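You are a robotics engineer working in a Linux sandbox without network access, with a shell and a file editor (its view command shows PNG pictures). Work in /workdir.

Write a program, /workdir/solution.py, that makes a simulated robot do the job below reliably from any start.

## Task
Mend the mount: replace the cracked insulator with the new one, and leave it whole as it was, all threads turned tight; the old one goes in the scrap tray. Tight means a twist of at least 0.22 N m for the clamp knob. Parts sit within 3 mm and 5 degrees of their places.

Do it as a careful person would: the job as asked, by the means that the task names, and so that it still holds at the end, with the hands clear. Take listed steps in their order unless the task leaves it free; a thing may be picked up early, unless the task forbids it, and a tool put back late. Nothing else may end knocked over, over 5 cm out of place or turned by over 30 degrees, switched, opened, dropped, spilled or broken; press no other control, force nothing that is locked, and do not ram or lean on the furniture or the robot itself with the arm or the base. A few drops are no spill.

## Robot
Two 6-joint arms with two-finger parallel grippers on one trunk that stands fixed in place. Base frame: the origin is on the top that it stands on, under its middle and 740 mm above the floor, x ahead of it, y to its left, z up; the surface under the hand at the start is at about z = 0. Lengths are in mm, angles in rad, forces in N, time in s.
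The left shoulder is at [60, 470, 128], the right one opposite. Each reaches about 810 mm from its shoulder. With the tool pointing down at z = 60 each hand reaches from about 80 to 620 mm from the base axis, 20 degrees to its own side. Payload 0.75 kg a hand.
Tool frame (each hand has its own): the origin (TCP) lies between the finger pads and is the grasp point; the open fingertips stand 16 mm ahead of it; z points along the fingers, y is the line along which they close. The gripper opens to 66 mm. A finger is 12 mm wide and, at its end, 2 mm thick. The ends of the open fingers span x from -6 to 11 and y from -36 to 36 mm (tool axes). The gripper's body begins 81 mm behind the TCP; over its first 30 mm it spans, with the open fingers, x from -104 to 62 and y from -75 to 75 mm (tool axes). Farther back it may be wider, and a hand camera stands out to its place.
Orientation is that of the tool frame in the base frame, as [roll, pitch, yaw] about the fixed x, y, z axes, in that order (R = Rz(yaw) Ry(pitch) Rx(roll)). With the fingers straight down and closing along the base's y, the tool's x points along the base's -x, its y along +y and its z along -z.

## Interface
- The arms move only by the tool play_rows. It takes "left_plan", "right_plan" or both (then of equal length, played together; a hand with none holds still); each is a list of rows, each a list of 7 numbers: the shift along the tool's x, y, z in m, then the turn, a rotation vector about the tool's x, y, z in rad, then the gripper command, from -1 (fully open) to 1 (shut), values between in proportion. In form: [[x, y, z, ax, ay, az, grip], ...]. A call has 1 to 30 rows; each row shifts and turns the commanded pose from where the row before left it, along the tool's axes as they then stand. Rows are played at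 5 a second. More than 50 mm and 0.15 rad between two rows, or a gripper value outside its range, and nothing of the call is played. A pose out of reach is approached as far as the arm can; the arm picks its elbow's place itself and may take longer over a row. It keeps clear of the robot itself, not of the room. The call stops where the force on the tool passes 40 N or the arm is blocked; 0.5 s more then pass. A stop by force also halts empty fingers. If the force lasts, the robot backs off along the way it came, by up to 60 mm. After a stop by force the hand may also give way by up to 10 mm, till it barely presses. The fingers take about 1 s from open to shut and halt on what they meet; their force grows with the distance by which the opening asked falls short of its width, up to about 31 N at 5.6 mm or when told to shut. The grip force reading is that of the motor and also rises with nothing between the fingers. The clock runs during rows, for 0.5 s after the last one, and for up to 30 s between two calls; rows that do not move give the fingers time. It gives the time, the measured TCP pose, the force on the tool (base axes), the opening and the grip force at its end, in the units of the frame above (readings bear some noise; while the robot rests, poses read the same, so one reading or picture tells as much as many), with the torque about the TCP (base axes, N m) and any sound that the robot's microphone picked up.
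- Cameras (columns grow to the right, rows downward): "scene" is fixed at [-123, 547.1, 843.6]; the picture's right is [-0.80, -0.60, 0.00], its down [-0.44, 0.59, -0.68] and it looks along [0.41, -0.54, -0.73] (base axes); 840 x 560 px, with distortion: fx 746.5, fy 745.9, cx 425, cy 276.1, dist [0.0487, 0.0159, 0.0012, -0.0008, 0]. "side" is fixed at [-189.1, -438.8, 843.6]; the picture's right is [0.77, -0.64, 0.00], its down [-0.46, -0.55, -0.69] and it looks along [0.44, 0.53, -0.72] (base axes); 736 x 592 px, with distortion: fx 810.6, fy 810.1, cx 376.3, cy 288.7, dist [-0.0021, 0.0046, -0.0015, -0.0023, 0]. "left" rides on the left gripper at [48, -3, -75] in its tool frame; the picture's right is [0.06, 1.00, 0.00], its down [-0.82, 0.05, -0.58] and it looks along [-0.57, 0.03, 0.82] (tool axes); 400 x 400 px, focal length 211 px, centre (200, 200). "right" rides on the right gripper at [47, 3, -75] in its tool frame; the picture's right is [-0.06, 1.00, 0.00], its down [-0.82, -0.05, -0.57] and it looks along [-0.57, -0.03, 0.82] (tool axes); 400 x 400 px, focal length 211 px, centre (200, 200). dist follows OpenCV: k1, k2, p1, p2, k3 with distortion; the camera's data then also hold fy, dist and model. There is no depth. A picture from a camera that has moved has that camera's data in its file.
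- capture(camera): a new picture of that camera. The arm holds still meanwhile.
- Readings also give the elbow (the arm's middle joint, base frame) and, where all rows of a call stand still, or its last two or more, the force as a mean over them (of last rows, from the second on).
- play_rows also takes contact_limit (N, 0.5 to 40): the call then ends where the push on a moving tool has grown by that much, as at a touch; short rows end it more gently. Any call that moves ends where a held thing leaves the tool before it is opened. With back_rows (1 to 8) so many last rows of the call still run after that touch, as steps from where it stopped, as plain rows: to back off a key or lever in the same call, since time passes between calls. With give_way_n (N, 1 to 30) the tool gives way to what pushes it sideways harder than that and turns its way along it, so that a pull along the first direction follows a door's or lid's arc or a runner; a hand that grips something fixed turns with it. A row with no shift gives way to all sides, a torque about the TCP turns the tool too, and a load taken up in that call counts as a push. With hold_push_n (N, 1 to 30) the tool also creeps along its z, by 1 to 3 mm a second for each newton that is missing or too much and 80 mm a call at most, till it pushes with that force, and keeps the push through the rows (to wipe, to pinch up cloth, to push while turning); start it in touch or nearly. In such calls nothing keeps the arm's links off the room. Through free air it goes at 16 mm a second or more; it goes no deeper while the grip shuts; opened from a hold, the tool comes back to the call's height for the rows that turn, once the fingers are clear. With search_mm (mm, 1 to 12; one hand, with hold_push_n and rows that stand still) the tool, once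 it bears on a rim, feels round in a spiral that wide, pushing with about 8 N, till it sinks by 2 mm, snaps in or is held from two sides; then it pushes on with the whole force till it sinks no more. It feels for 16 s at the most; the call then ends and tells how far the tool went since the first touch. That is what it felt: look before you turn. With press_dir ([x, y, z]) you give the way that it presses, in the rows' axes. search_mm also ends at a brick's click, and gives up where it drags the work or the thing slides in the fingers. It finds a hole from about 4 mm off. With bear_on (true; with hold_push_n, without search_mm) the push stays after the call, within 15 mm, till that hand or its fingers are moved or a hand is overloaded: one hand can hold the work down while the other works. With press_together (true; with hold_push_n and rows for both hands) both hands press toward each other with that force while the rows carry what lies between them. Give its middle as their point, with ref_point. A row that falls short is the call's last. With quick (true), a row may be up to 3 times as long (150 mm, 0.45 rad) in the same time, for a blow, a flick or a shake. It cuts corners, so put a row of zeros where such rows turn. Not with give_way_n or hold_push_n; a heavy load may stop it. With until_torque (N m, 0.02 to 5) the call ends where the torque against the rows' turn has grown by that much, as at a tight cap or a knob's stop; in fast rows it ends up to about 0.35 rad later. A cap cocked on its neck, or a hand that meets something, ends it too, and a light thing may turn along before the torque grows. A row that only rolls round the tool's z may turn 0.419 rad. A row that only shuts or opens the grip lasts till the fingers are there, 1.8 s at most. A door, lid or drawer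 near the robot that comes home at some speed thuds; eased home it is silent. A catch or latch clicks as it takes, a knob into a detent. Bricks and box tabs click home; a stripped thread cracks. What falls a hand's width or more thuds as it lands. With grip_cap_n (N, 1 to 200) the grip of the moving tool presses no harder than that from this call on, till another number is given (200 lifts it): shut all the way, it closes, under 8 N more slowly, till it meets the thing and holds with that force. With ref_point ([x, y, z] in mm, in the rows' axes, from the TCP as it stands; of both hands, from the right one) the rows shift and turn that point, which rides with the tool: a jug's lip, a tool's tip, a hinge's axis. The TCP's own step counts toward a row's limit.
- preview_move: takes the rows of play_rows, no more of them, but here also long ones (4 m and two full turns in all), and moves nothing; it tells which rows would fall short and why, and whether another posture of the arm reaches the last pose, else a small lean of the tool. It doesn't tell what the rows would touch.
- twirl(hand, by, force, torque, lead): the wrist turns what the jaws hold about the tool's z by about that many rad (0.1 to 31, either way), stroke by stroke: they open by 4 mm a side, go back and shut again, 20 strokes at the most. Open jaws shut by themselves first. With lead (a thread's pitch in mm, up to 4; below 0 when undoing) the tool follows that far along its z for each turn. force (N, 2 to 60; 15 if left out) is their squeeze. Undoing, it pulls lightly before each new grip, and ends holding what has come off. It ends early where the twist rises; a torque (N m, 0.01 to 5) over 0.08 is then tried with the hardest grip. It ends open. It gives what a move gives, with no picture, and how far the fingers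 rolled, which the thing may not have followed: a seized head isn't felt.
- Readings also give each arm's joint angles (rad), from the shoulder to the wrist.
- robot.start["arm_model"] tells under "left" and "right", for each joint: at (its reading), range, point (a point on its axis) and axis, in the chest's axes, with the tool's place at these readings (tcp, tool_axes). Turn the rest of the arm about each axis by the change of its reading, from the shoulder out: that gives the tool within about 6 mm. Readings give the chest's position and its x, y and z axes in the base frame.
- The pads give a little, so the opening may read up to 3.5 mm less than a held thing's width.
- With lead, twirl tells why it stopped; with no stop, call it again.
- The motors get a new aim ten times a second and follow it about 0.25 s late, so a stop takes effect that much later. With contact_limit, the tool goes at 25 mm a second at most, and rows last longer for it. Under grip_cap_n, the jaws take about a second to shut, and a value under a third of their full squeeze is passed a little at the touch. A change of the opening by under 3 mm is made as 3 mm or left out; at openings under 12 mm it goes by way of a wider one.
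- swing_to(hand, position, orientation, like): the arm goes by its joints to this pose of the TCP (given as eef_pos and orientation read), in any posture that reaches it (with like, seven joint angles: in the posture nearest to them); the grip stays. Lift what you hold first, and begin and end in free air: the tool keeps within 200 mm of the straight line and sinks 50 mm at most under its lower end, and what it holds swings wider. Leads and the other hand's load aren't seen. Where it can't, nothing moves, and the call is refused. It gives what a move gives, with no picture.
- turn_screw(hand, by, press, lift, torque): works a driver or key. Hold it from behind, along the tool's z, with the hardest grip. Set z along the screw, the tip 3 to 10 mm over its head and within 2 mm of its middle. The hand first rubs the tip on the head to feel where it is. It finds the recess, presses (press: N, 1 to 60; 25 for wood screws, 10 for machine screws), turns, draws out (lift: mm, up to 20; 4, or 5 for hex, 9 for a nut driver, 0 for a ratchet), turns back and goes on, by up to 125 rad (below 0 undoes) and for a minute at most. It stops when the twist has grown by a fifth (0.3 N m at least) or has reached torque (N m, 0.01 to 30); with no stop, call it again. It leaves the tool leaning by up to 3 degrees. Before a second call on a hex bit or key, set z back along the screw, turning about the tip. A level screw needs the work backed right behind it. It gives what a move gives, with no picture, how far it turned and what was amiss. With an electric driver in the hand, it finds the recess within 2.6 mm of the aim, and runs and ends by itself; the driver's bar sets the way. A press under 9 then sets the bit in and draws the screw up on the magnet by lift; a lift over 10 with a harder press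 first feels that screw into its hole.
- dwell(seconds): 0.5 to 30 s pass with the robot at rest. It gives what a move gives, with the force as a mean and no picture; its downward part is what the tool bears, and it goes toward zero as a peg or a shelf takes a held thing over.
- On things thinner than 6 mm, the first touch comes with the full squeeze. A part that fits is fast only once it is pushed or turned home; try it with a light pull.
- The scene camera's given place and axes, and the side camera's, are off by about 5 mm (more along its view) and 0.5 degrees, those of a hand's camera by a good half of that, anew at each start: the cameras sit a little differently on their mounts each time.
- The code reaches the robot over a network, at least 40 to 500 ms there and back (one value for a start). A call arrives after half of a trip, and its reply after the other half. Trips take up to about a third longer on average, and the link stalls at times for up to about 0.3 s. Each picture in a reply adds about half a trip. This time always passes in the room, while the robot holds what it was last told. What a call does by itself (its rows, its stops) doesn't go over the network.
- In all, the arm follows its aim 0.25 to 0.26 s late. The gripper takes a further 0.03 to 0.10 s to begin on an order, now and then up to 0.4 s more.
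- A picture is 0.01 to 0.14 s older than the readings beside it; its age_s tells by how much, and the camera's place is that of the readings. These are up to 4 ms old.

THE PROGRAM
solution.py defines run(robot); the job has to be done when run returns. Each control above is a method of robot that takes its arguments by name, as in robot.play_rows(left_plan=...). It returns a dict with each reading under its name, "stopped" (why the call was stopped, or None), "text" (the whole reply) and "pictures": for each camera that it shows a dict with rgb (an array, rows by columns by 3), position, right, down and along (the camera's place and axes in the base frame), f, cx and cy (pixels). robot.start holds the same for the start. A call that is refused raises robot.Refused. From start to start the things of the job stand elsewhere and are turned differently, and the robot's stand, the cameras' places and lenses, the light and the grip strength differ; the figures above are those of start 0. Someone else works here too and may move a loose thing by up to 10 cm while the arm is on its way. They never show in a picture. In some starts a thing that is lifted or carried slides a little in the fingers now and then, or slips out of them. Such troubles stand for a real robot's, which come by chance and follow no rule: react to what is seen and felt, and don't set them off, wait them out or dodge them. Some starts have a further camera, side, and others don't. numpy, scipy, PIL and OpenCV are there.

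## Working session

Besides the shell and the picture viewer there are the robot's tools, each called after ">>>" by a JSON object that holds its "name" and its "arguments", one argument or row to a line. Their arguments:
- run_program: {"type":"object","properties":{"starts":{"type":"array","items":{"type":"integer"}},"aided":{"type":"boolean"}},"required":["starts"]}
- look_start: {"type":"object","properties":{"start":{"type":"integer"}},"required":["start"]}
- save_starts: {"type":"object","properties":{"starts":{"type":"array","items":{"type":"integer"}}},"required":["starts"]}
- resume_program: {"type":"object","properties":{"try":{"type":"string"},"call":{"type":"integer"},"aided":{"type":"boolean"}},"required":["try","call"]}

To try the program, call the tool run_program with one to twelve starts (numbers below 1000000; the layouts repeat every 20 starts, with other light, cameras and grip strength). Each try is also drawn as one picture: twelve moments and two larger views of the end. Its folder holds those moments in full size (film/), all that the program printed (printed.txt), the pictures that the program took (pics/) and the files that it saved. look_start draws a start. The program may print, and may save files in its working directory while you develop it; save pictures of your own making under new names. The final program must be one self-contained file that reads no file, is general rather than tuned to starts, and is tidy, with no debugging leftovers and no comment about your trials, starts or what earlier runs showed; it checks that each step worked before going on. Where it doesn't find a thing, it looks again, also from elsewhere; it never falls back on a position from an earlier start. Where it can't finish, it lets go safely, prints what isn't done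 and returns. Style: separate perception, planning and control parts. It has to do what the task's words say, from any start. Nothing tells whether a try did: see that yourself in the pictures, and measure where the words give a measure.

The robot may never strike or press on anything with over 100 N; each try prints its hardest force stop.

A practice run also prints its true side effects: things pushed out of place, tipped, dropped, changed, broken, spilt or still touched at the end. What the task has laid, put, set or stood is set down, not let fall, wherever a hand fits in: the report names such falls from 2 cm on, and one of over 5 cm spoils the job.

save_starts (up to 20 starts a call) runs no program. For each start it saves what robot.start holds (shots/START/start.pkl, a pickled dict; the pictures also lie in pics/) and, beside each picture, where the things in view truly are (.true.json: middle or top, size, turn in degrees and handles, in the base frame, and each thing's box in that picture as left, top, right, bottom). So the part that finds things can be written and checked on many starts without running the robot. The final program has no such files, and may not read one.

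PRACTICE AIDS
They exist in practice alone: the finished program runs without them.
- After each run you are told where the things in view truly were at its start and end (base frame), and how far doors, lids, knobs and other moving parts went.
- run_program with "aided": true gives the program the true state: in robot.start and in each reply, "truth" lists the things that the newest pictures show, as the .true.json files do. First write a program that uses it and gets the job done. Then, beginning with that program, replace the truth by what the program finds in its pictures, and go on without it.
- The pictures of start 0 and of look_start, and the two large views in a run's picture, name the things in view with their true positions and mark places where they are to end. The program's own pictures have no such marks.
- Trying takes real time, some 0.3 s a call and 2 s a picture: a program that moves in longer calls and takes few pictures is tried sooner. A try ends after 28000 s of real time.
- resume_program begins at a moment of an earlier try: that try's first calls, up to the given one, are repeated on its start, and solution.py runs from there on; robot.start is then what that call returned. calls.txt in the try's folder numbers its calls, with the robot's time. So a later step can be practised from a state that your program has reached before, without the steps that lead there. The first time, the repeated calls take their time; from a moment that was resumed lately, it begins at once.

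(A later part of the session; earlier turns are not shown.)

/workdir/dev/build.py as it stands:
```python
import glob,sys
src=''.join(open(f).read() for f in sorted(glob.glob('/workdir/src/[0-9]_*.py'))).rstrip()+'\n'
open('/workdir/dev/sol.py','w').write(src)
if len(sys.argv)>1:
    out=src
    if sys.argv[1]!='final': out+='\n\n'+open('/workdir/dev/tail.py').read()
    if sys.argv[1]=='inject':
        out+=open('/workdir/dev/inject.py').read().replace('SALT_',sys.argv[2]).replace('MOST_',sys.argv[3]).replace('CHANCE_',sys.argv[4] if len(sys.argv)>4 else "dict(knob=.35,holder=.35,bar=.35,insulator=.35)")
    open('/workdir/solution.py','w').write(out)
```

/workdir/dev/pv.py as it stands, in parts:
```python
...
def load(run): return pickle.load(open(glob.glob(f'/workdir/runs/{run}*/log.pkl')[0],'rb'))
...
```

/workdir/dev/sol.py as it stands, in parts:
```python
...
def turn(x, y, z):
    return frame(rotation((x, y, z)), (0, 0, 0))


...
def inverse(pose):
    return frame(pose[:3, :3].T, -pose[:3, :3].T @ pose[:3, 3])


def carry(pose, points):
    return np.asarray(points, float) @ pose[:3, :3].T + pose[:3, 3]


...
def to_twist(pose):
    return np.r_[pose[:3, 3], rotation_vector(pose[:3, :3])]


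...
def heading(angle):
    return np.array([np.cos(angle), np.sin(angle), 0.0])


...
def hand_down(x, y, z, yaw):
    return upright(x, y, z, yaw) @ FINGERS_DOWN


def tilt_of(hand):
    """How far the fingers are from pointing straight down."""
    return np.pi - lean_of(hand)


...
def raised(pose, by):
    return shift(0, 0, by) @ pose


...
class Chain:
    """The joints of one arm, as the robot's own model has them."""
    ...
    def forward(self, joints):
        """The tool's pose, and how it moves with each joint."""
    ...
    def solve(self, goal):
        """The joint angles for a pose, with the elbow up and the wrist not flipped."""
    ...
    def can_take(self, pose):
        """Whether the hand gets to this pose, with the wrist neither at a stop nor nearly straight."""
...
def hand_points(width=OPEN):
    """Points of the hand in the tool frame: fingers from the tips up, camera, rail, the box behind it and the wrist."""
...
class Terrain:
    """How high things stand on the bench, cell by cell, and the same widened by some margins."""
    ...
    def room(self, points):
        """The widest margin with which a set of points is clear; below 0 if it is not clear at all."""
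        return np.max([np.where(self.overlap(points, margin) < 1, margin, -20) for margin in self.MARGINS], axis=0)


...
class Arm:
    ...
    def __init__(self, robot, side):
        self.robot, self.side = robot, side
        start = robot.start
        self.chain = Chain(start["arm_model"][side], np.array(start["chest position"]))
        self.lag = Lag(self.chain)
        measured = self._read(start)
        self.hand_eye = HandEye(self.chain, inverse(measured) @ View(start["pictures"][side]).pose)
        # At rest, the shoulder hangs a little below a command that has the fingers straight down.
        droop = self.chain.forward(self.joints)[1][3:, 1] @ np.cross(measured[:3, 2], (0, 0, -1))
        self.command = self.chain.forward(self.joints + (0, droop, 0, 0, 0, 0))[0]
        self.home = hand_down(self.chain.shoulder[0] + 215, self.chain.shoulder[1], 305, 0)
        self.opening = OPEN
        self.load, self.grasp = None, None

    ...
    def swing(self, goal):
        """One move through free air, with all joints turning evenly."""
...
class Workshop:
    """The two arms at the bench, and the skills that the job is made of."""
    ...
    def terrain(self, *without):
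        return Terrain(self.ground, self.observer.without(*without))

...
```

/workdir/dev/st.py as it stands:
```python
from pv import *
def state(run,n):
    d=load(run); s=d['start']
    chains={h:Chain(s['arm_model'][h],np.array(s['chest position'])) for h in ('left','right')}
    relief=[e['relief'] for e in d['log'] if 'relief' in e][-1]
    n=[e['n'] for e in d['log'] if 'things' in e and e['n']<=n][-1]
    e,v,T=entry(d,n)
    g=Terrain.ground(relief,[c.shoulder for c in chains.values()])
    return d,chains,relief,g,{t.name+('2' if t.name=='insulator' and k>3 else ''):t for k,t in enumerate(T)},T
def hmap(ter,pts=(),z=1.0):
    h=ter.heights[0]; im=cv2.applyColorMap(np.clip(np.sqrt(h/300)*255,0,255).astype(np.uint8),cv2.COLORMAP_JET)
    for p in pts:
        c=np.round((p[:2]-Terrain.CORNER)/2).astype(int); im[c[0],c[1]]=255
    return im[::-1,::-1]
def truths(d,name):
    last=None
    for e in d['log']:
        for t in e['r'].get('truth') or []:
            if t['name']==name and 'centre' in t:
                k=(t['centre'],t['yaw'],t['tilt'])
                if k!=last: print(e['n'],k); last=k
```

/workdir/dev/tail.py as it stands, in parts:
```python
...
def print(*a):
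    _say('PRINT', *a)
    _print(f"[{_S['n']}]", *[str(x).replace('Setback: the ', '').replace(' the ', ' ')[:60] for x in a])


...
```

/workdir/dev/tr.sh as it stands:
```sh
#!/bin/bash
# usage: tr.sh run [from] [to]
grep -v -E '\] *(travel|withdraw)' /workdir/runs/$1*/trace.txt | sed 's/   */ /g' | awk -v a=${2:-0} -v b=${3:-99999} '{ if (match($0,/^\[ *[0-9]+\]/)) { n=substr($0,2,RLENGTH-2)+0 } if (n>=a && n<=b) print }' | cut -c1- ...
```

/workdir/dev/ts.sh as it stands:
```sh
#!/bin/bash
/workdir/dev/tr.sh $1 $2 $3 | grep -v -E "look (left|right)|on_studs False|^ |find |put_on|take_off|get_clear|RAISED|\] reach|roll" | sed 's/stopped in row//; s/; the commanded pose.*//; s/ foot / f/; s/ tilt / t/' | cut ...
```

View /workdir/runs/025_start50/film.png

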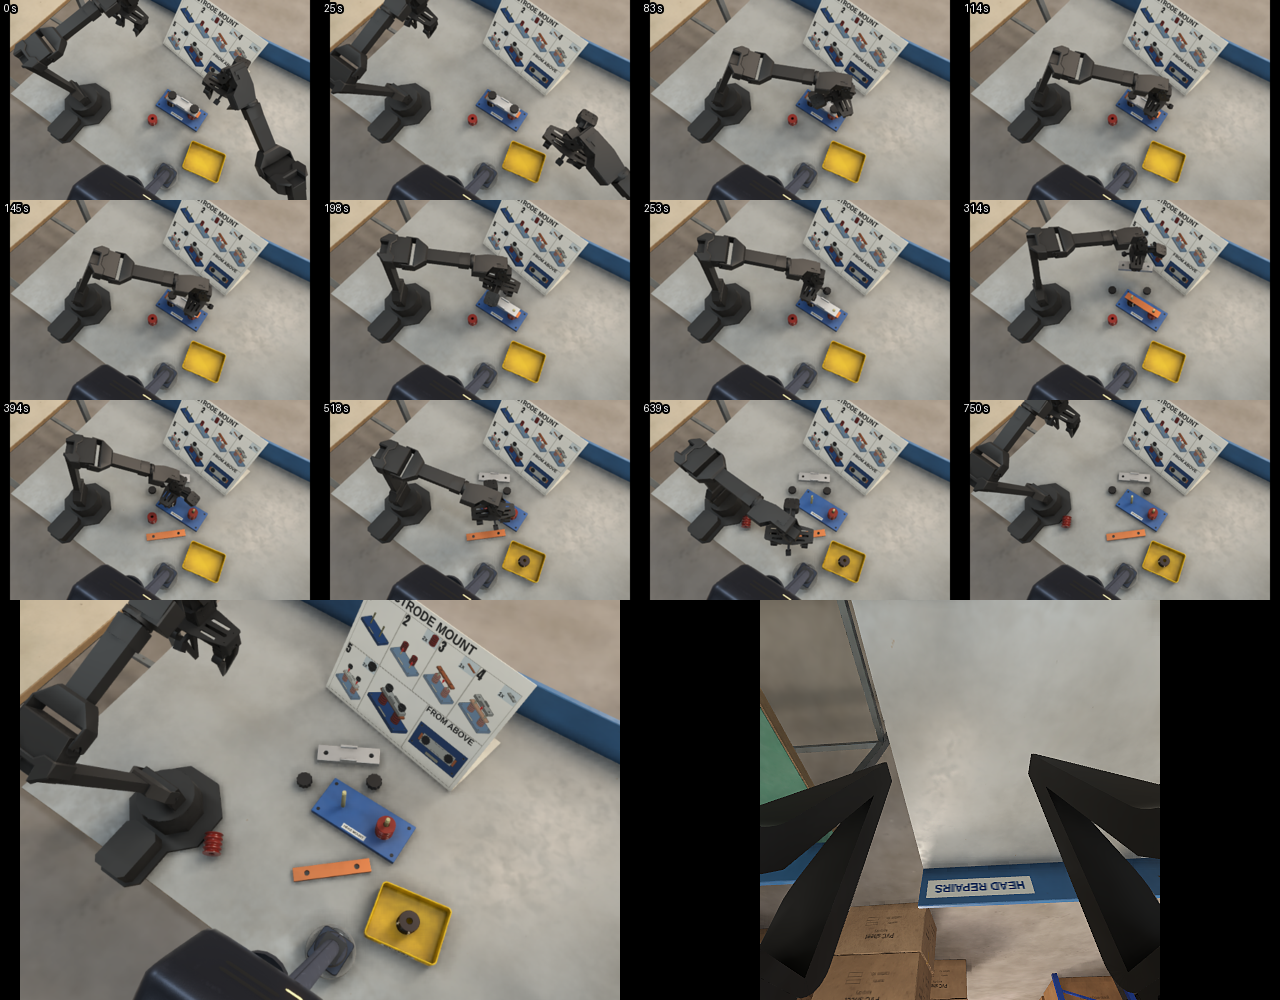

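```bash
cd /workdir/dev; python - <<'E'
from pv import *
d=load('025_start50')
for e in d['log']:
    if e['n'] in (304,): print(e['r']['text'][:1500]); print(len(e['kw']['left_plan']))
E
cd ..; dev/ts.sh 025_start51 218 245 170 | head -20;  dev/ts.sh 025_start51 296 345 170 | grep -v GRIP | head -24
```

```text
time: 697.1
left_eef_pos: [49.5, 334.3, 96.2]
left_orientation: [-2.82, -0.515, 0.379]
left_wrist_force: [0.3, -2.4, 2.9]
left_torque: [-0.27, 0.17, -0.01]
left_width: 65.9
left_grip_force: 0.0
left_joint angles: [1.883, -0.213, 0.0, 2.396, -0.161, 1.538, -0.742]
left_elbow: [61.9, 474.9, 434.0]
left hand out of reach, approached as far as the arm can: row 12 (row 12: the arm would meet the robot's body; short by 7.0 mm and 0.122 rad)
right_eef_pos: [277.6, -463.4, 311.6]
right_orientation: [3.105, 0.037, 3.126]
right_wrist_force: [-0.5, -0.2, -0.2]
right_torque: [0.02, 0.0, 0.0]
right_width: 65.9
right_grip_force: 0.2
right_joint angles: [-0.003, -0.45, 0.0, 1.726, 0.038, 1.829, 0.021]
right_elbow: [-16.9, -470.0, 424.1]
left joints allow a turn about the tool's z of: [2.269, 0.0]
chest position: [0.1, 0.1, 127.9]
chest axes: [[1.0, 0.0, 0.0], [0.0, 1.0, 0.0], [0.0, 0.0, 1.0]]
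15
[218] PRINT DROP feed bar row 4
[219] PRINT Setback: the feed bar slipped out of the fingers.
[224] confirm True knob 1.00/31 d -0.0 -0.1 0.2 | 0.0 0.0 -0.0 (277.9 278.9 0.2 yaw -160 lean 0.0) TRUE 278.6 277.7 f0.0 t0 yaw 162.0
[224] locate feed bar
[226] spot feed bar True (346.7 186.6 0.0 yaw -1 lean 0.0) TRUE 347.8 185.8 f0.0 t0 yaw -91.0
[230] EXAMINE feed bar 0.94 (347.6 185.6 -0.6 yaw -1 lean 0.1) middle [347.6 185.6 3.4] TRUE 347.8 185.8 f0.0 t0 yaw -91.0
[230] scrap cracked insulator scrap tray
[230] pick left cracked insulator
[240] park left for_both=True
[243] set_down left (134.0 28.0 0.0 yaw 90 lean 0.0)
[245] press (133.9 28.4 41.0 yaw -0 lean 179.6) e -0.7 0.0 2.9 | 0.1 0.3 0.1 F -0 -4 14 w 39.1
[299] on_studs True insulator 0.81/47 d 0.4 -0.1 -0.2 | 0.3 -0.1 -0.0 (277.8 167.7 15.0 yaw 0 lean 0.0) TRUE 277.8 166.7 f15.0 t0 yaw 112.0
[299] keep_on insulator
[301] on_studs True insulator 1.00/44 d -0.3 0.0 -0.1 | 0.1 0.0 -0.0 (278.0 57.7 15.0 yaw 0 lean 0.0) TRUE 278.0 57.7 f15.0 t0 yaw -90.0
[301] pick left feed bar
[301] make_room left feed bar
[301] pick left left knob
[304] confirm True knob 0.85/51 d -0.1 -0.1 0.6 | -0.0 -0.1 -0.0 (277.9 279.0 0.6 yaw -160 lean 0.1) TRUE 278.6 277.7 f0.0 t0 yaw 162.0
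[308] confirm True knob 0.89/80 d -0.1 -0.5 0.5 | -0.2 -0.1 -0.0 (277.9 279.5 0.5 yaw -160 lean 0.2) TRUE 278.6 277.7 f0.0 t0 yaw 162.0
[313] park left away_from=feed bar
[315] set_down left (278.0 280.0 0.0 yaw -135 lean 0.0)
[317] press (277.9 280.4 19.3 yaw -60 lean 179.6) e 1.6 -0.2 2.1 | 0.0 -0.0 0.1 F 0 -0 20 w 35.4
[321] confirm True knob 0.90/52 d 0.4 0.2 0.6 | -0.0 -0.0 -0.0 (279.7 280.0 0.6 yaw -135 lean 0.0) TRUE 280.6 279.7 f0.0 t0 yaw -171.0
[321] PRINT Setback: the feed bar had to be got free.
[324] pick left feed bar
[324] make_room left feed bar
[324] pick left left knob
[326] confirm True knob 0.85/51 d -0.2 0.0 0.4 | 0.0 -0.2 -0.0 (279.8 280.1 0.4 yaw -135 lean 0.2) TRUE 280.6 279.7 f0.0 t0 yaw -171.0
[329] confirm True knob 0.91/80 d -0.3 -0.5 0.5 | -0.3 0.1 0.0 (279.7 280.7 0.5 yaw -135 lean 0.3) TRUE 280.6 279.7 f0.0 t0 yaw -171.0
[334] park left away_from=feed bar
[336] set_down left (278.0 280.0 0.0 yaw -105 lean 0.0)
[338] press (277.7 280.9 19.7 yaw -60 lean 179.7) e 0.4 -1.6 2.2 | -0.0 -0.3 0.0 F -3 2 12 w 35.4
[342] confirm True knob 0.84/49 d 0.4 -0.3 0.4 | 0.0 -0.1 -0.0 (277.7 278.1 0.4 yaw -105 lean 0.1) TRUE 278.6 277.7 f0.0 t0 yaw -141.0
[342] PRINT Setback: the feed bar had to be got free.
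[345] pick left feed bar
```

```bash
cd /workdir; dev/ts.sh 025_start54 214 290 170 | head -40; dev/ts.sh 025_start56 175 230 170 | head -30
```

```text
[214] park left
[214] PRINT DROP holder row 4
[215] PRINT Setback: the holder slipped out of the fingers.
[220] confirm True knob 1.00/33 d 0.9 1.7 0.1 | -0.0 -0.0 -0.0 (124.8 217.9 0.1 yaw -60 lean 0.0) TRUE 126.3 216.2 f0.0 t0 yaw 8.0
[222] confirm True knob 0.97/32 d 0.4 -0.2 0.1 | 0.0 0.0 -0.0 (230.8 220.4 0.1 yaw -180 lean 0.0) TRUE 231.2 218.6 f0.0 t0 yaw 136.0
[222] locate holder
[224] spot holder False (278.9 233.1 99.0 yaw 40 lean 1.0) TRUE 302.3 201.9 f0.0 t90 yaw -72.0
[226] spot holder False (278.9 233.1 99.0 yaw 40 lean 1.0) TRUE 302.3 201.9 f0.0 t90 yaw -72.0
[228] spot holder True (300.0 124.7 1.0 yaw 29 lean 0.0) TRUE 302.3 201.9 f0.0 t90 yaw -72.0
[232] EXAMINE holder 0.44 (335.0 149.0 21.2 yaw -137 lean 179.9) middle [334.9 149.0 10.2] TRUE 302.3 201.9 f0.0 t90 yaw -72.0
[232] spot holder False (278.9 233.1 99.0 yaw 40 lean 1.0) TRUE 302.3 201.9 f0.0 t90 yaw -72.0
[235] spot holder True (-130.8 -118.2 21.6 yaw 165 lean 100.6) TRUE 302.3 201.9 f0.0 t90 yaw -72.0
[239] EXAMINE holder 0.21 (-132.2 -141.4 22.1 yaw -180 lean 179.9) middle [-132.2 -141.4 11.1] TRUE 302.3 201.9 f0.0 t90 yaw -72.0
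[239] spot holder False (278.9 233.1 99.0 yaw 40 lean 1.0) TRUE 302.3 201.9 f0.0 t90 yaw -72.0
[239] spot holder False (278.9 233.1 99.0 yaw 40 lean 1.0) TRUE 302.3 201.9 f0.0 t90 yaw -72.0
[239] DETOUR (-226.9 -155.3 155.2 yaw 17 lean 178.8) (24.0 -312.7 230.1 yaw -12 lean 180.0) (275.0 -470.1 305.0 yaw -0 lean 180.0)
[243] spot holder False (278.9 233.1 99.0 yaw 40 lean 1.0) TRUE 302.3 201.9 f0.0 t90 yaw -72.0
[245] spot holder False (278.9 233.1 99.0 yaw 40 lean 1.0) TRUE 302.3 201.9 f0.0 t90 yaw -72.0
[247] spot holder False (278.9 233.1 99.0 yaw 40 lean 1.0) TRUE 302.3 201.9 f0.0 t90 yaw -72.0
[249] spot holder True (8.4 -44.8 25.0 yaw 166 lean 173.8) TRUE 302.3 201.9 f0.0 t90 yaw -72.0
[257] EXAMINE holder 0.36 (-22.2 -14.2 -0.5 yaw -89 lean 0.1) middle [-22.2 -14.2 10.5] TRUE 302.3 201.9 f0.0 t90 yaw -72.0
[257] spot holder False (278.9 233.1 99.0 yaw 40 lean 1.0) TRUE 302.3 201.9 f0.0 t90 yaw -72.0
[259] spot holder False (278.9 233.1 99.0 yaw 40 lean 1.0) TRUE 302.3 201.9 f0.0 t90 yaw -72.0
[261] spot holder False (278.9 233.1 99.0 yaw 40 lean 1.0) TRUE 302.3 201.9 f0.0 t90 yaw -72.0
[264] spot holder False (278.9 233.1 99.0 yaw 40 lean 1.0) TRUE 302.3 201.9 f0.0 t90 yaw -72.0
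[266] spot holder True (301.6 201.8 22.0 yaw -161 lean 180.0) TRUE 302.3 201.9 f0.0 t90 yaw -72.0
[270] EXAMINE holder 0.45 (318.8 184.3 29.6 yaw -150 lean 145.5) middle [313.4 181.3 20.6] TRUE 302.3 201.9 f0.0 t90 yaw -72.0
[270] spot holder False (278.9 233.1 99.0 yaw 40 lean 1.0) TRUE 302.3 201.9 f0.0 t90 yaw -72.0
[272] spot holder False (278.9 233.1 99.0 yaw 40 lean 1.0) TRUE 302.3 201.9 f0.0 t90 yaw -72.0
[274] spot holder True (266.2 51.1 90.0 yaw -176 lean 180.0) TRUE 302.3 201.9 f0.0 t90 yaw -72.0
[278] EXAMINE holder 0.39 (273.3 97.3 89.5 yaw -125 lean 179.7) middle [273.3 97.3 78.5] TRUE 302.3 201.9 f0.0 t90 yaw -72.0
[278] spot holder False (278.9 233.1 99.0 yaw 40 lean 1.0) TRUE 302.3 201.9 f0.0 t90 yaw -72.0
[282] spot holder False (278.9 233.1 99.0 yaw 40 lean 1.0) TRUE 302.3 201.9 f0.0 t90 yaw -72.0
[284] spot holder False (278.9 233.1 99.0 yaw 40 lean 1.0) TRUE 302.3 201.9 f0.0 t90 yaw -72.0
[284] PRINT Stopped: the holder was not found within reach. Not done: take off the holder; take off the feed bar; scrap the cracked insulator; put on the new insulator; s
[284] give_up
[287] PRINT calls 287 cpu 874
[175] PRINT DROP feed bar row 11
[176] PRINT Setback: the feed bar slipped out of the fingers.
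[180] confirm True knob 0.94/31 d 0.4 -0.1 0.2 | 0.1 -0.0 -0.0 (184.8 256.4 0.2 yaw -176 lean 0.1) TRUE 185.4 255.0 f0.0 t0 yaw 141.0
[180] locate feed bar
[182] spot feed bar True (272.7 294.6 10.2 yaw -3 lean 51.1) TRUE 277.3 293.2 f0.0 t90 yaw -91.0
[186] EXAMINE feed bar 0.39 (289.6 293.4 -0.1 yaw -1 lean 0.1) middle [289.5 293.4 3.9] TRUE 277.3 293.2 f0.0 t90 yaw -91.0
[186] spot feed bar False (254.9 337.5 118.9 yaw 0 lean 1.4) TRUE 277.3 293.2 f0.0 t90 yaw -91.0
[188] spot feed bar False (254.9 337.5 118.9 yaw 0 lean 1.4) TRUE 277.3 293.2 f0.0 t90 yaw -91.0
[190] spot feed bar False (254.9 337.5 118.9 yaw 0 lean 1.4) TRUE 277.3 293.2 f0.0 t90 yaw -91.0
[193] spot feed bar False (254.9 337.5 118.9 yaw 0 lean 1.4) TRUE 277.3 293.2 f0.0 t90 yaw -91.0
[193] spot feed bar False (254.9 337.5 118.9 yaw 0 lean 1.4) TRUE 277.3 293.2 f0.0 t90 yaw -91.0
[195] spot feed bar False (254.9 337.5 118.9 yaw 0 lean 1.4) TRUE 277.3 293.2 f0.0 t90 yaw -91.0
[197] spot feed bar True (289.8 330.1 0.0 yaw -1 lean 0.0) TRUE 277.3 293.2 f0.0 t90 yaw -91.0
[201] EXAMINE feed bar 0.30 (290.7 293.1 -0.7 yaw -1 lean 0.1) middle [290.7 293.1 3.3] TRUE 277.3 293.2 f0.0 t90 yaw -91.0
[201] spot feed bar False (254.9 337.5 118.9 yaw 0 lean 1.4) TRUE 277.3 293.2 f0.0 t90 yaw -91.0
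[203] spot feed bar False (254.9 337.5 118.9 yaw 0 lean 1.4) TRUE 277.3 293.2 f0.0 t90 yaw -91.0
[205] spot feed bar False (254.9 337.5 118.9 yaw 0 lean 1.4) TRUE 277.3 293.2 f0.0 t90 yaw -91.0
[209] spot feed bar False (254.9 337.5 118.9 yaw 0 lean 1.4) TRUE 277.3 293.2 f0.0 t90 yaw -91.0
[211] spot feed bar False (254.9 337.5 118.9 yaw 0 lean 1.4) TRUE 277.3 293.2 f0.0 t90 yaw -91.0
[214] spot feed bar False (254.9 337.5 118.9 yaw 0 lean 1.4) TRUE 277.3 293.2 f0.0 t90 yaw -91.0
[216] spot feed bar False (254.9 337.5 118.9 yaw 0 lean 1.4) TRUE 277.3 293.2 f0.0 t90 yaw -91.0
[218] spot feed bar False (254.9 337.5 118.9 yaw 0 lean 1.4) TRUE 277.3 293.2 f0.0 t90 yaw -91.0
[220] spot feed bar False (254.9 337.5 118.9 yaw 0 lean 1.4) TRUE 277.3 293.2 f0.0 t90 yaw -91.0
[223] spot feed bar False (254.9 337.5 118.9 yaw 0 lean 1.4) TRUE 277.3 293.2 f0.0 t90 yaw -91.0
[225] spot feed bar False (254.9 337.5 118.9 yaw 0 lean 1.4) TRUE 277.3 293.2 f0.0 t90 yaw -91.0
[225] PRINT Stopped: the feed bar was not found within reach. Not done: take off the feed bar; scrap the cracked insulator; put on the new insulator; see that the sound i
[225] give_up
[228] PRINT calls 228 cpu 112
```

```bash
cd /workdir; dev/ts.sh 025_start57 75 100 170 | head -16;  dev/ts.sh 025_start57 245 435 170 | grep -E "PRINT|EXAMINE|make_room|shove|pick|spot" | cut -c1-150 | head -50; cd dev; cat > /tmp/t.py <<'E'
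import sys; sys.path.insert(0,'/workdir/dev')
from st import *
ims=[]
for run,n in (('025_start51',301),('025_start57',431),('025_start57',280)):
    d,chains,relief,g,N,T=state(run,n)
    im=hmap(Terrain(g,T))[120:400,120:480]
    ims.append(cv2.resize(im,None,fx=1.2,fy=1.2,interpolation=cv2.INTER_NEAREST))
cv2.imwrite('/workdir/v/m.png',np.hstack(ims))
E
python /tmp/t.py
```

```text
[ 75] PRINT Setback: the right knob slipped out of the fingers.
[ 80] confirm True insulator 0.99/67 d -0.6 1.3 0.0 | -0.0 -0.1 -0.0 (213.8 205.2 0.0 yaw -0 lean 0.1) TRUE 214.8 204.5 f0.0 t0 yaw -90.0
[ 80] locate right knob
[ 82] spot right knob True (159.6 110.8 0.0 yaw 180 lean 0.0) TRUE 160.1 110.3 f0.0 t0 yaw -137.0
[ 86] EXAMINE right knob 0.97 (159.3 110.7 -0.0 yaw 0 lean 0.1) middle [159.3 110.7 12.0] TRUE 160.1 110.3 f0.0 t0 yaw -137.0
[ 86] unscrew left left knob
[245] PRINT Setback: the new insulator is not where it was.
[256] spot new insulator True (226.3 257.3 0.0 yaw 0 lean 0.0) TRUE 226.6 255.5 f0.0 t0 yaw -93.0
[260] EXAMINE new insulator 0.96 (226.6 257.4 -0.7 yaw -0 lean 0.1) middle [226.6 257.3 21.8] TRUE 226.6 255.5 f0.0 t0 yaw -93.0
[260] pick left new insulator
[286] pick left feed bar
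[286] make_room left feed bar
[286] shove left feed bar (166.7 111.1 18.0 yaw -5 lean 180.0) (163.1 69.2 18.0 yaw -5 lean 180.0)
[291] PRINT Setback: the feed bar had to be got free.
[301] spot feed bar True (155.6 -18.6 0.0 yaw -4 lean 0.0) TRUE 156.6 -18.7 f0.0 t0 yaw -94.0
[305] EXAMINE feed bar 0.98 (155.8 -18.2 -1.8 yaw -4 lean 0.3) middle [155.8 -18.2 2.2] TRUE 156.6 -18.7 f0.0 t0 yaw -94.0
[305] pick left feed bar
[311] PRINT Setback: the feed bar leaves the fingers less room than it seemed.
[314] pick left feed bar
[324] PRINT DROP feed bar row 4
[325] PRINT Setback: the feed bar slipped out of the fingers.
[335] spot feed bar True (120.2 -18.6 0.0 yaw 23 lean 0.0) TRUE 120.6 -18.8 f0.0 t0 yaw -67.0
[339] EXAMINE feed bar 0.93 (120.2 -18.9 -0.8 yaw 23 lean 0.1) middle [120.2 -18.9 3.2] TRUE 120.6 -18.8 f0.0 t0 yaw -67.0
[339] pick left feed bar
[360] pick left feed bar
[385] pick left holder
[414] spot right knob False (159.3 110.7 0.0 yaw 180 lean 0.0) TRUE 111.0 159.1 f0.0 t0 yaw 169.0
[416] spot right knob False (159.3 110.7 0.0 yaw 180 lean 0.0) TRUE 111.0 159.1 f0.0 t0 yaw 169.0
[418] spot right knob True (256.1 108.6 78.1 yaw 103 lean 52.1) TRUE 111.0 159.1 f0.0 t0 yaw 169.0
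[422] EXAMINE right knob 0.37 (297.0 72.7 94.0 yaw -171 lean 43.7) middle [294.0 80.4 102.7] TRUE 111.0 159.1 f0.0 t0 yaw 169.0
[422] spot right knob False (159.3 110.7 0.0 yaw 180 lean 0.0) TRUE 111.0 159.1 f0.0 t0 yaw 169.0
[425] spot right knob False (159.3 110.7 0.0 yaw 180 lean 0.0) TRUE 111.0 159.1 f0.0 t0 yaw 169.0
[425] spot right knob True (36.7 -6.6 7.9 yaw -106 lean 52.1) TRUE 111.0 159.1 f0.0 t0 yaw 169.0
[431] EXAMINE right knob 0.66 (6.4 -1.1 24.4 yaw -180 lean 179.9) middle [6.4 -1.1 12.4] TRUE 111.0 159.1 f0.0 t0 yaw 169.0
[431] pick right right knob
[431] make_room right right knob
[431] PRINT Stopped: the right knob lies where the fingers cannot get at it. Not done: screw the right knob tight; screw the left knob tight; see that
[435] PRINT calls 435 cpu 355
```

View /workdir/v/m.png

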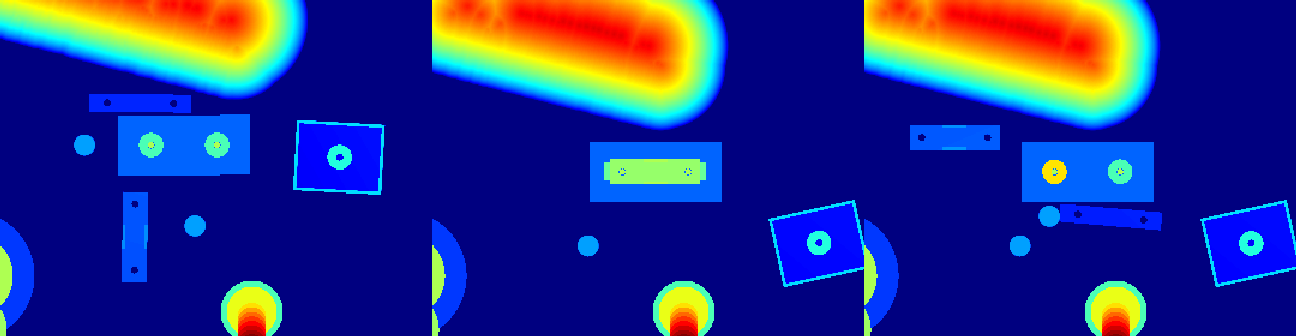

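```bash
cd /workdir; python dev/build.py; cat dev/sol.py > solution.py; cat >> solution.py <<'E'

import pickle
def run(robot):
    shop = Workshop(robot)
    rng = np.random.default_rng(1)
    out = []
    ter = shop.terrain()
    for arm in shop.arms:
        arm.swing(arm.home)
    for arm, count in zip(shop.arms, (900, 300)):
        c = arm.chain
        k = 0
        while k < count:
            r, a = rng.uniform(90, 270), rng.uniform(-2.5, 1.0) * np.sign(c.shoulder[1])
            p = c.shoulder + r * heading(a)
            hand = hand_down(p[0], p[1], rng.choice([22, 43, 90, 130]), rng.uniform(-np.pi, np.pi)) @ turn(0, rng.choice([0, 0, .26, -.26, .52, -.52, .785, -.785, .785, -.785]), 0)
            c.NEAREST = 90
            if not c.can_take(hand) or ter.room(carry(hand, hand_points(50))) < 0:
                continue
            k += 1
            j = c.solve(hand)
            path = [arm.command] + [c.forward(q)[0] for q in np.linspace(arm.joints, c.solve(raised(hand, 150)), 6)[1:]] + [hand]
            rows = [[*(to_twist(inverse(a) @ b) / (1000, 1000, 1000, 1, 1, 1)).tolist(), -1.0] for a, b in zip(path, path[1:])]
            try:
                t = robot.preview_move(**{arm.side + '_plan': rows})['text']
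            except robot.Refused as e:
                t = 'REFUSED ' + str(e)
            out.append((arm.side, hand, j, t))
    pickle.dump(dict(out=out, start=robot.start), open('prev.pkl', 'wb'))
    print(out[0][3], out[1][3])
E
```

```text
(no output)
```

>>> {"name": "run_program", "arguments": {
  "starts": [3],
  "aided": true
}}

```text
start 3: the program ran to its end; ended at 357 s after 1202 calls; force stops 0; side effects: none; picture: runs/026_start3/film.png
truly, at the start (base frame, mm): insulator middle [136.0, 242.0, 23.0], turned -79.0 degrees; insulator middle [230.0, 95.0, 38.0], turned -90.0 degrees; copper feed bar middle [230.0, 150.0, 64.0], turned -90.0 degrees; electrode holder middle [230.0, 150.0, 79.0], turned -90.0 degrees; clamp knob middle [230.0, 205.0, 94.0], turned -90.0 degrees; clamp knob middle [230.0, 95.0, 94.0], turned -90.0 degrees; cracked insulator middle [230.0, 205.0, 38.0], turned -90.0 degrees; scrap tray top [113.0, -168.0, 4.0], turned -124.0 degrees; leaflet middle [482.0, 27.0, 133.0], turned -87.0 degrees
truly, at the end (base frame, mm): insulator middle [136.0, 242.0, 23.0], turned -79.0 degrees; insulator middle [230.0, 95.0, 38.0], turned -90.0 degrees; copper feed bar middle [230.0, 150.0, 64.0], turned -90.0 degrees; electrode holder middle [230.0, 150.0, 79.0], turned -90.0 degrees; clamp knob middle [230.0, 205.0, 94.0], turned -90.0 degrees; clamp knob middle [230.0, 95.0, 94.0], turned -90.0 degrees; cracked insulator middle [230.0, 205.0, 38.0], turned -90.0 degrees; scrap tray top [113.0, -168.0, 4.0], turned -124.0 degrees; scrap tray middle [113.0, -168.0, 18.0], turned -124.0 degrees
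every row is in reach every row is in reach
```

```bash
cd /workdir; python dev/build.py tail; cd dev; python - <<'E'
from pv import *
import re,collections
P=pickle.load(open('/workdir/runs/026_start3/prev.pkl','rb')); s=P['start']
ch={h:Chain(s['arm_model'][h],np.array(s['chest position'])) for h in ('left','right')}
print(collections.Counter(re.sub(r'[\d.]+','#',t)[:170] for *_,t in P['out']).most_common(8))
print(s['arm_model']['left']['range'])
rows=[]
for side,hand,j,t in P['out']:
    c=ch[side]; w=hand[:3,3]-200*hand[:3,2]-c.shoulder
    pts=carry(hand,hand_points(66))-c.shoulder*(1,1,0)
    bad='row 6' in t
    rows.append((bad,np.linalg.norm((hand[:3,3]-c.shoulder)[:2]),hand[2,3],np.hypot(*w[:2]),np.degrees(tilt_of(hand)),*j,np.hypot(pts[:,0],pts[:,1]).min(),'body' in t))
a=np.array(rows); print(len(a),a[:,0].sum(),a[:,-1].sum())
b=a[a[:,0]>0]; np.set_printoptions(precision=2,suppress=True,linewidth=200)
print(b[b[:,3]>145][:40])
E
```

```text
[('every row is in reach', 953), ("left hand would fall short: row # (row #: the arm would meet the robot's body; short by # mm and # rad; no clear posture reaches the last pose from here; it does with the", 108), ("left hand would fall short: row # (row #: the arm would meet the robot's body; short by # mm and # rad; no clear posture reaches the last pose from here)", 41), ('left hand would fall short: row # (row #: joint # at its end (# is at the shoulder); short by # mm and # rad; another posture of the arm reaches the last pose)', 29), ("right hand would fall short: row # (row #: the arm would meet the robot's body; short by # mm and # rad; no clear posture reaches the last pose from here; it does with th", 27), ("right hand would fall short: row # (row #: the arm would meet the robot's body; short by # mm and # rad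; no clear posture reaches the last pose from here)", 14), ('left hand would fall short: row #, # (row #: joint # at its end (# is at the shoulder); short by # mm and # rad; another posture of the arm reaches the last pose)', 13), ('left hand would fall short: row #, # (row #: joint # at its end (# is at the shoulder); short by # mm and # rad; no clear posture reaches the last pose from here; it does', 5)]
[[-3.05433, 3.05433], [-1.81514, 1.22173], [0.0, 0.0], [0.03491, 3.10669], [-3.05433, 3.05433], [-1.8326, 2.19911], [-3.05433, 3.05433]]
1200 194.0 194.0
[[  1.   141.09  90.   164.31  14.9    1.7   -0.55   2.57  -0.22   1.27   2.27  64.72   1.  ]
 [  1.   184.61  22.   207.75  44.98   2.71   0.02   2.63  -0.76   1.1    2.66 105.63   1.  ]
 [  1.   126.22  90.   213.07  44.98  -1.65  -0.22   2.54   0.42   1.52  -2.71  73.01   1.  ]
 [  1.   152.89  43.   152.89   0.    -0.14  -0.49   2.7   -0.     0.93  -2.24  74.05   1.  ]
 [  1.   224.27  90.   189.21  44.98   2.73  -0.31   2.61  -0.89   1.14  -0.95 123.14   1.  ]
 [  1.   137.53  90.   205.01  44.98   0.76  -0.25   2.56  -0.49   1.48   2.62  70.62   1.  ]
 [  1.   165.89  22.   165.89   0.     2.41  -0.36   2.7   -0.     0.8   -2.3   89.26   1.  ]
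 [  1.   174.85  22.   174.85   0.    -0.55  -0.33   2.67  -0.     0.8   -1.03  92.39   1.  ]
 [  1.   186.28  22.   153.38  29.79   1.53  -0.3    2.78  -0.77   0.8    2.11  88.28   1.  ]
 [  1.   154.11  43.   154.11   0.     1.75  -0.48   2.69  -0.     0.93  -0.95  73.71   1.  ]
 [  1.   167.53  22.   173.84  44.98   2.38  -0.07   2.74  -0.81   1.06  -0.48  80.21   1.  ]
 [  1.   180.5   22.   186.57  44.98   1.44  -0.03   2.7    0.83   1.05  -2.64  94.22   1.  ]
 [  1.   156.15  90.   250.68  29.79   2.6   -0.18   2.36  -0.12   1.47  -0.2  125.98   1.  ]
 [  1.   133.2   90.   184.18  29.79   0.79  -0.42   2.56   0.36   1.39  -2.5   64.27   1.  ]
 [  1.   110.7   90.   225.43  44.98   1.53  -0.18   2.5    0.28   1.57  -2.85  73.04   1.  ]
 [  1.   125.1   90.   183.77  44.98   2.27  -0.33   2.63  -0.5    1.48   2.61  52.43   1.  ]
 [  1.   130.66  43.   268.7   44.98  -0.22   0.09   2.4   -0.11   1.44  -0.09 105.29   1.  ]
 [  1.   156.51  43.   215.11  29.79   2.49  -0.17   2.55  -0.37   1.19  -0.52  93.5    1.  ]
 [  1.   135.63  90.   235.89  44.98   1.14  -0.15   2.46   0.37   1.54  -2.75  94.65   1.  ]
 [  1.   128.52  90.   229.18  44.98  -0.18  -0.17   2.48  -0.36   1.54  -0.38  86.54   1.  ]
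 [  1.   101.28  90.   242.6   44.98   1.22  -0.13   2.44  -0.01   1.62  -0.01  87.04   1.  ]
 [  1.   155.4   43.   155.4    0.     1.72  -0.48   2.69   0.     0.93   2.13  73.29   1.  ]
 [  1.   161.3   43.   161.3    0.    -0.65  -0.45   2.67  -0.     0.92  -1.89  79.43   1.  ]
 [  1.   152.04  43.   257.15  44.98   2.13   0.06   2.44  -0.37   1.37  -0.31 111.46   1.  ]
 [  1.   125.77  90.   195.23  44.98  -0.27  -0.28   2.59   0.47   1.5    0.5   59.14   1.  ]
 [  1.   187.96  43.   179.48  44.98   0.41  -0.15   2.71   0.85   1.09  -2.51  94.63   1.  ]
 [  1.   144.3   43.   148.85  14.9    1.93  -0.48   2.72  -0.3    0.99   2.01  68.77   1.  ]
 [  1.   151.61  90.   193.49  29.79  -0.26  -0.38   2.54  -0.4    1.35   2.42  79.1    1.  ]
 [  1.   166.66  43.   168.13  14.9    2.12  -0.4    2.67   0.32   0.95   1.19  90.41   1.  ]
 [  1.   168.76  22.   158.63  14.9    1.77  -0.36   2.73  -0.37   0.8    1.79  83.69   1.  ]
 [  1.   154.42  43.   148.77  14.9    0.43  -0.48   2.72   0.32   0.95  -1.83  73.61   1.  ]
 [  1.   152.32  22.   194.77  14.9    2.26  -0.23   2.62  -0.15   0.99  -0.42 102.61   1.  ]
 [  1.   174.84  22.   213.41  44.98   0.63   0.03   2.61  -0.69   1.13  -0.45  99.06   1.  ]
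 [  1.   102.08  90.   192.26  29.79   0.7   -0.39   2.54  -0.15   1.49  -0.26  69.99   1.  ]
 [  1.   162.23  22.   219.11  29.79   0.05  -0.08   2.56  -0.4    1.09  -0.5   98.04   1.  ]
 [  1.   167.35  43.   167.35   0.     1.68  -0.43   2.66   0.     0.91   2.32  91.35   1.  ]
 [  1.   145.8   22.   212.46  44.98   0.63   0.03   2.61  -0.55   1.19   2.78  79.02   1.  ]
 [  1.   143.55  90.   164.55  29.79  -1.03  -0.5    2.62   0.46   1.33  -2.28  67.56   1.  ]
 [  1.   178.88  43.   148.38  29.79  -1.53  -0.41   2.76   0.68   0.91   1.12  81.25   1.  ]
 [  1.   158.02  43.   153.32  14.9    1.86  -0.46   2.71  -0.32   0.94  -1.3   77.9    1.  ]]
```

```bash
cd /workdir; ls; ls src dev runs | head -120; wc -l src/*
```

```text
dev
pics
runs
shots
solution.py
src
start0
tools_list.py
v
dev:
__pycache__
an1.py
an10.py
an11.py
an12.py
an13.py
an2.py
an3.py
an4.py
an5.py
an6.py
an7.py
an8.py
an9.py
build.py
dv.py
ed.py
inject.py
kb.py
kb2.py
kb3.py
kb4.py
keep_014.py
kv.py
lib0.py
m0.py
mc.py
mont.py
pv.py
rect.py
sol.py
src_018
src_019
src_020
src_023
st.py
t1.py
t10.py
t11.py
t12.py
t13.py
t2.py
t3.py
t4.py
t5.py
t6.py
t7.py
t8.py
t9.py
t9b.py
tail.py
tr.sh
ts.sh
vis0.py
x1.py

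runs:
018_start10
018_start11
018_start12
018_start13
018_start14
018_start15
018_start16
018_start17
018_start18
018_start19
018_start8
018_start9
019_start10
019_start16
019_start18
019_start19
019_start2
019_start8
020_start0
020_start10
020_start14
020_start19
020_start3
020_start6
021_start1
021_start2
021_start4
022_start20
022_start21
022_start22
022_start23
022_start24
022_start25
022_start26
022_start27
023_start28
023_start29
023_start30
023_start31
023_start32
023_start33
023_start34
023_start35
023_start36
023_start37
024_start40
024_start41
024_start42
024_start43
024_start44
024_start45
024_start46
024_start47
024_start48
024_start49
025_start50
025_start51
025_start52
025_start53
025_start54
025_start55
025_start56
   218 src/0_head.py
   252 src/1_shapes.py
   386 src/2_perception.py
   264 src/3_observer.py
   288 src/4_planning.py
   207 src/5_control.py
   643 src/6_job.py
  2258 total
```

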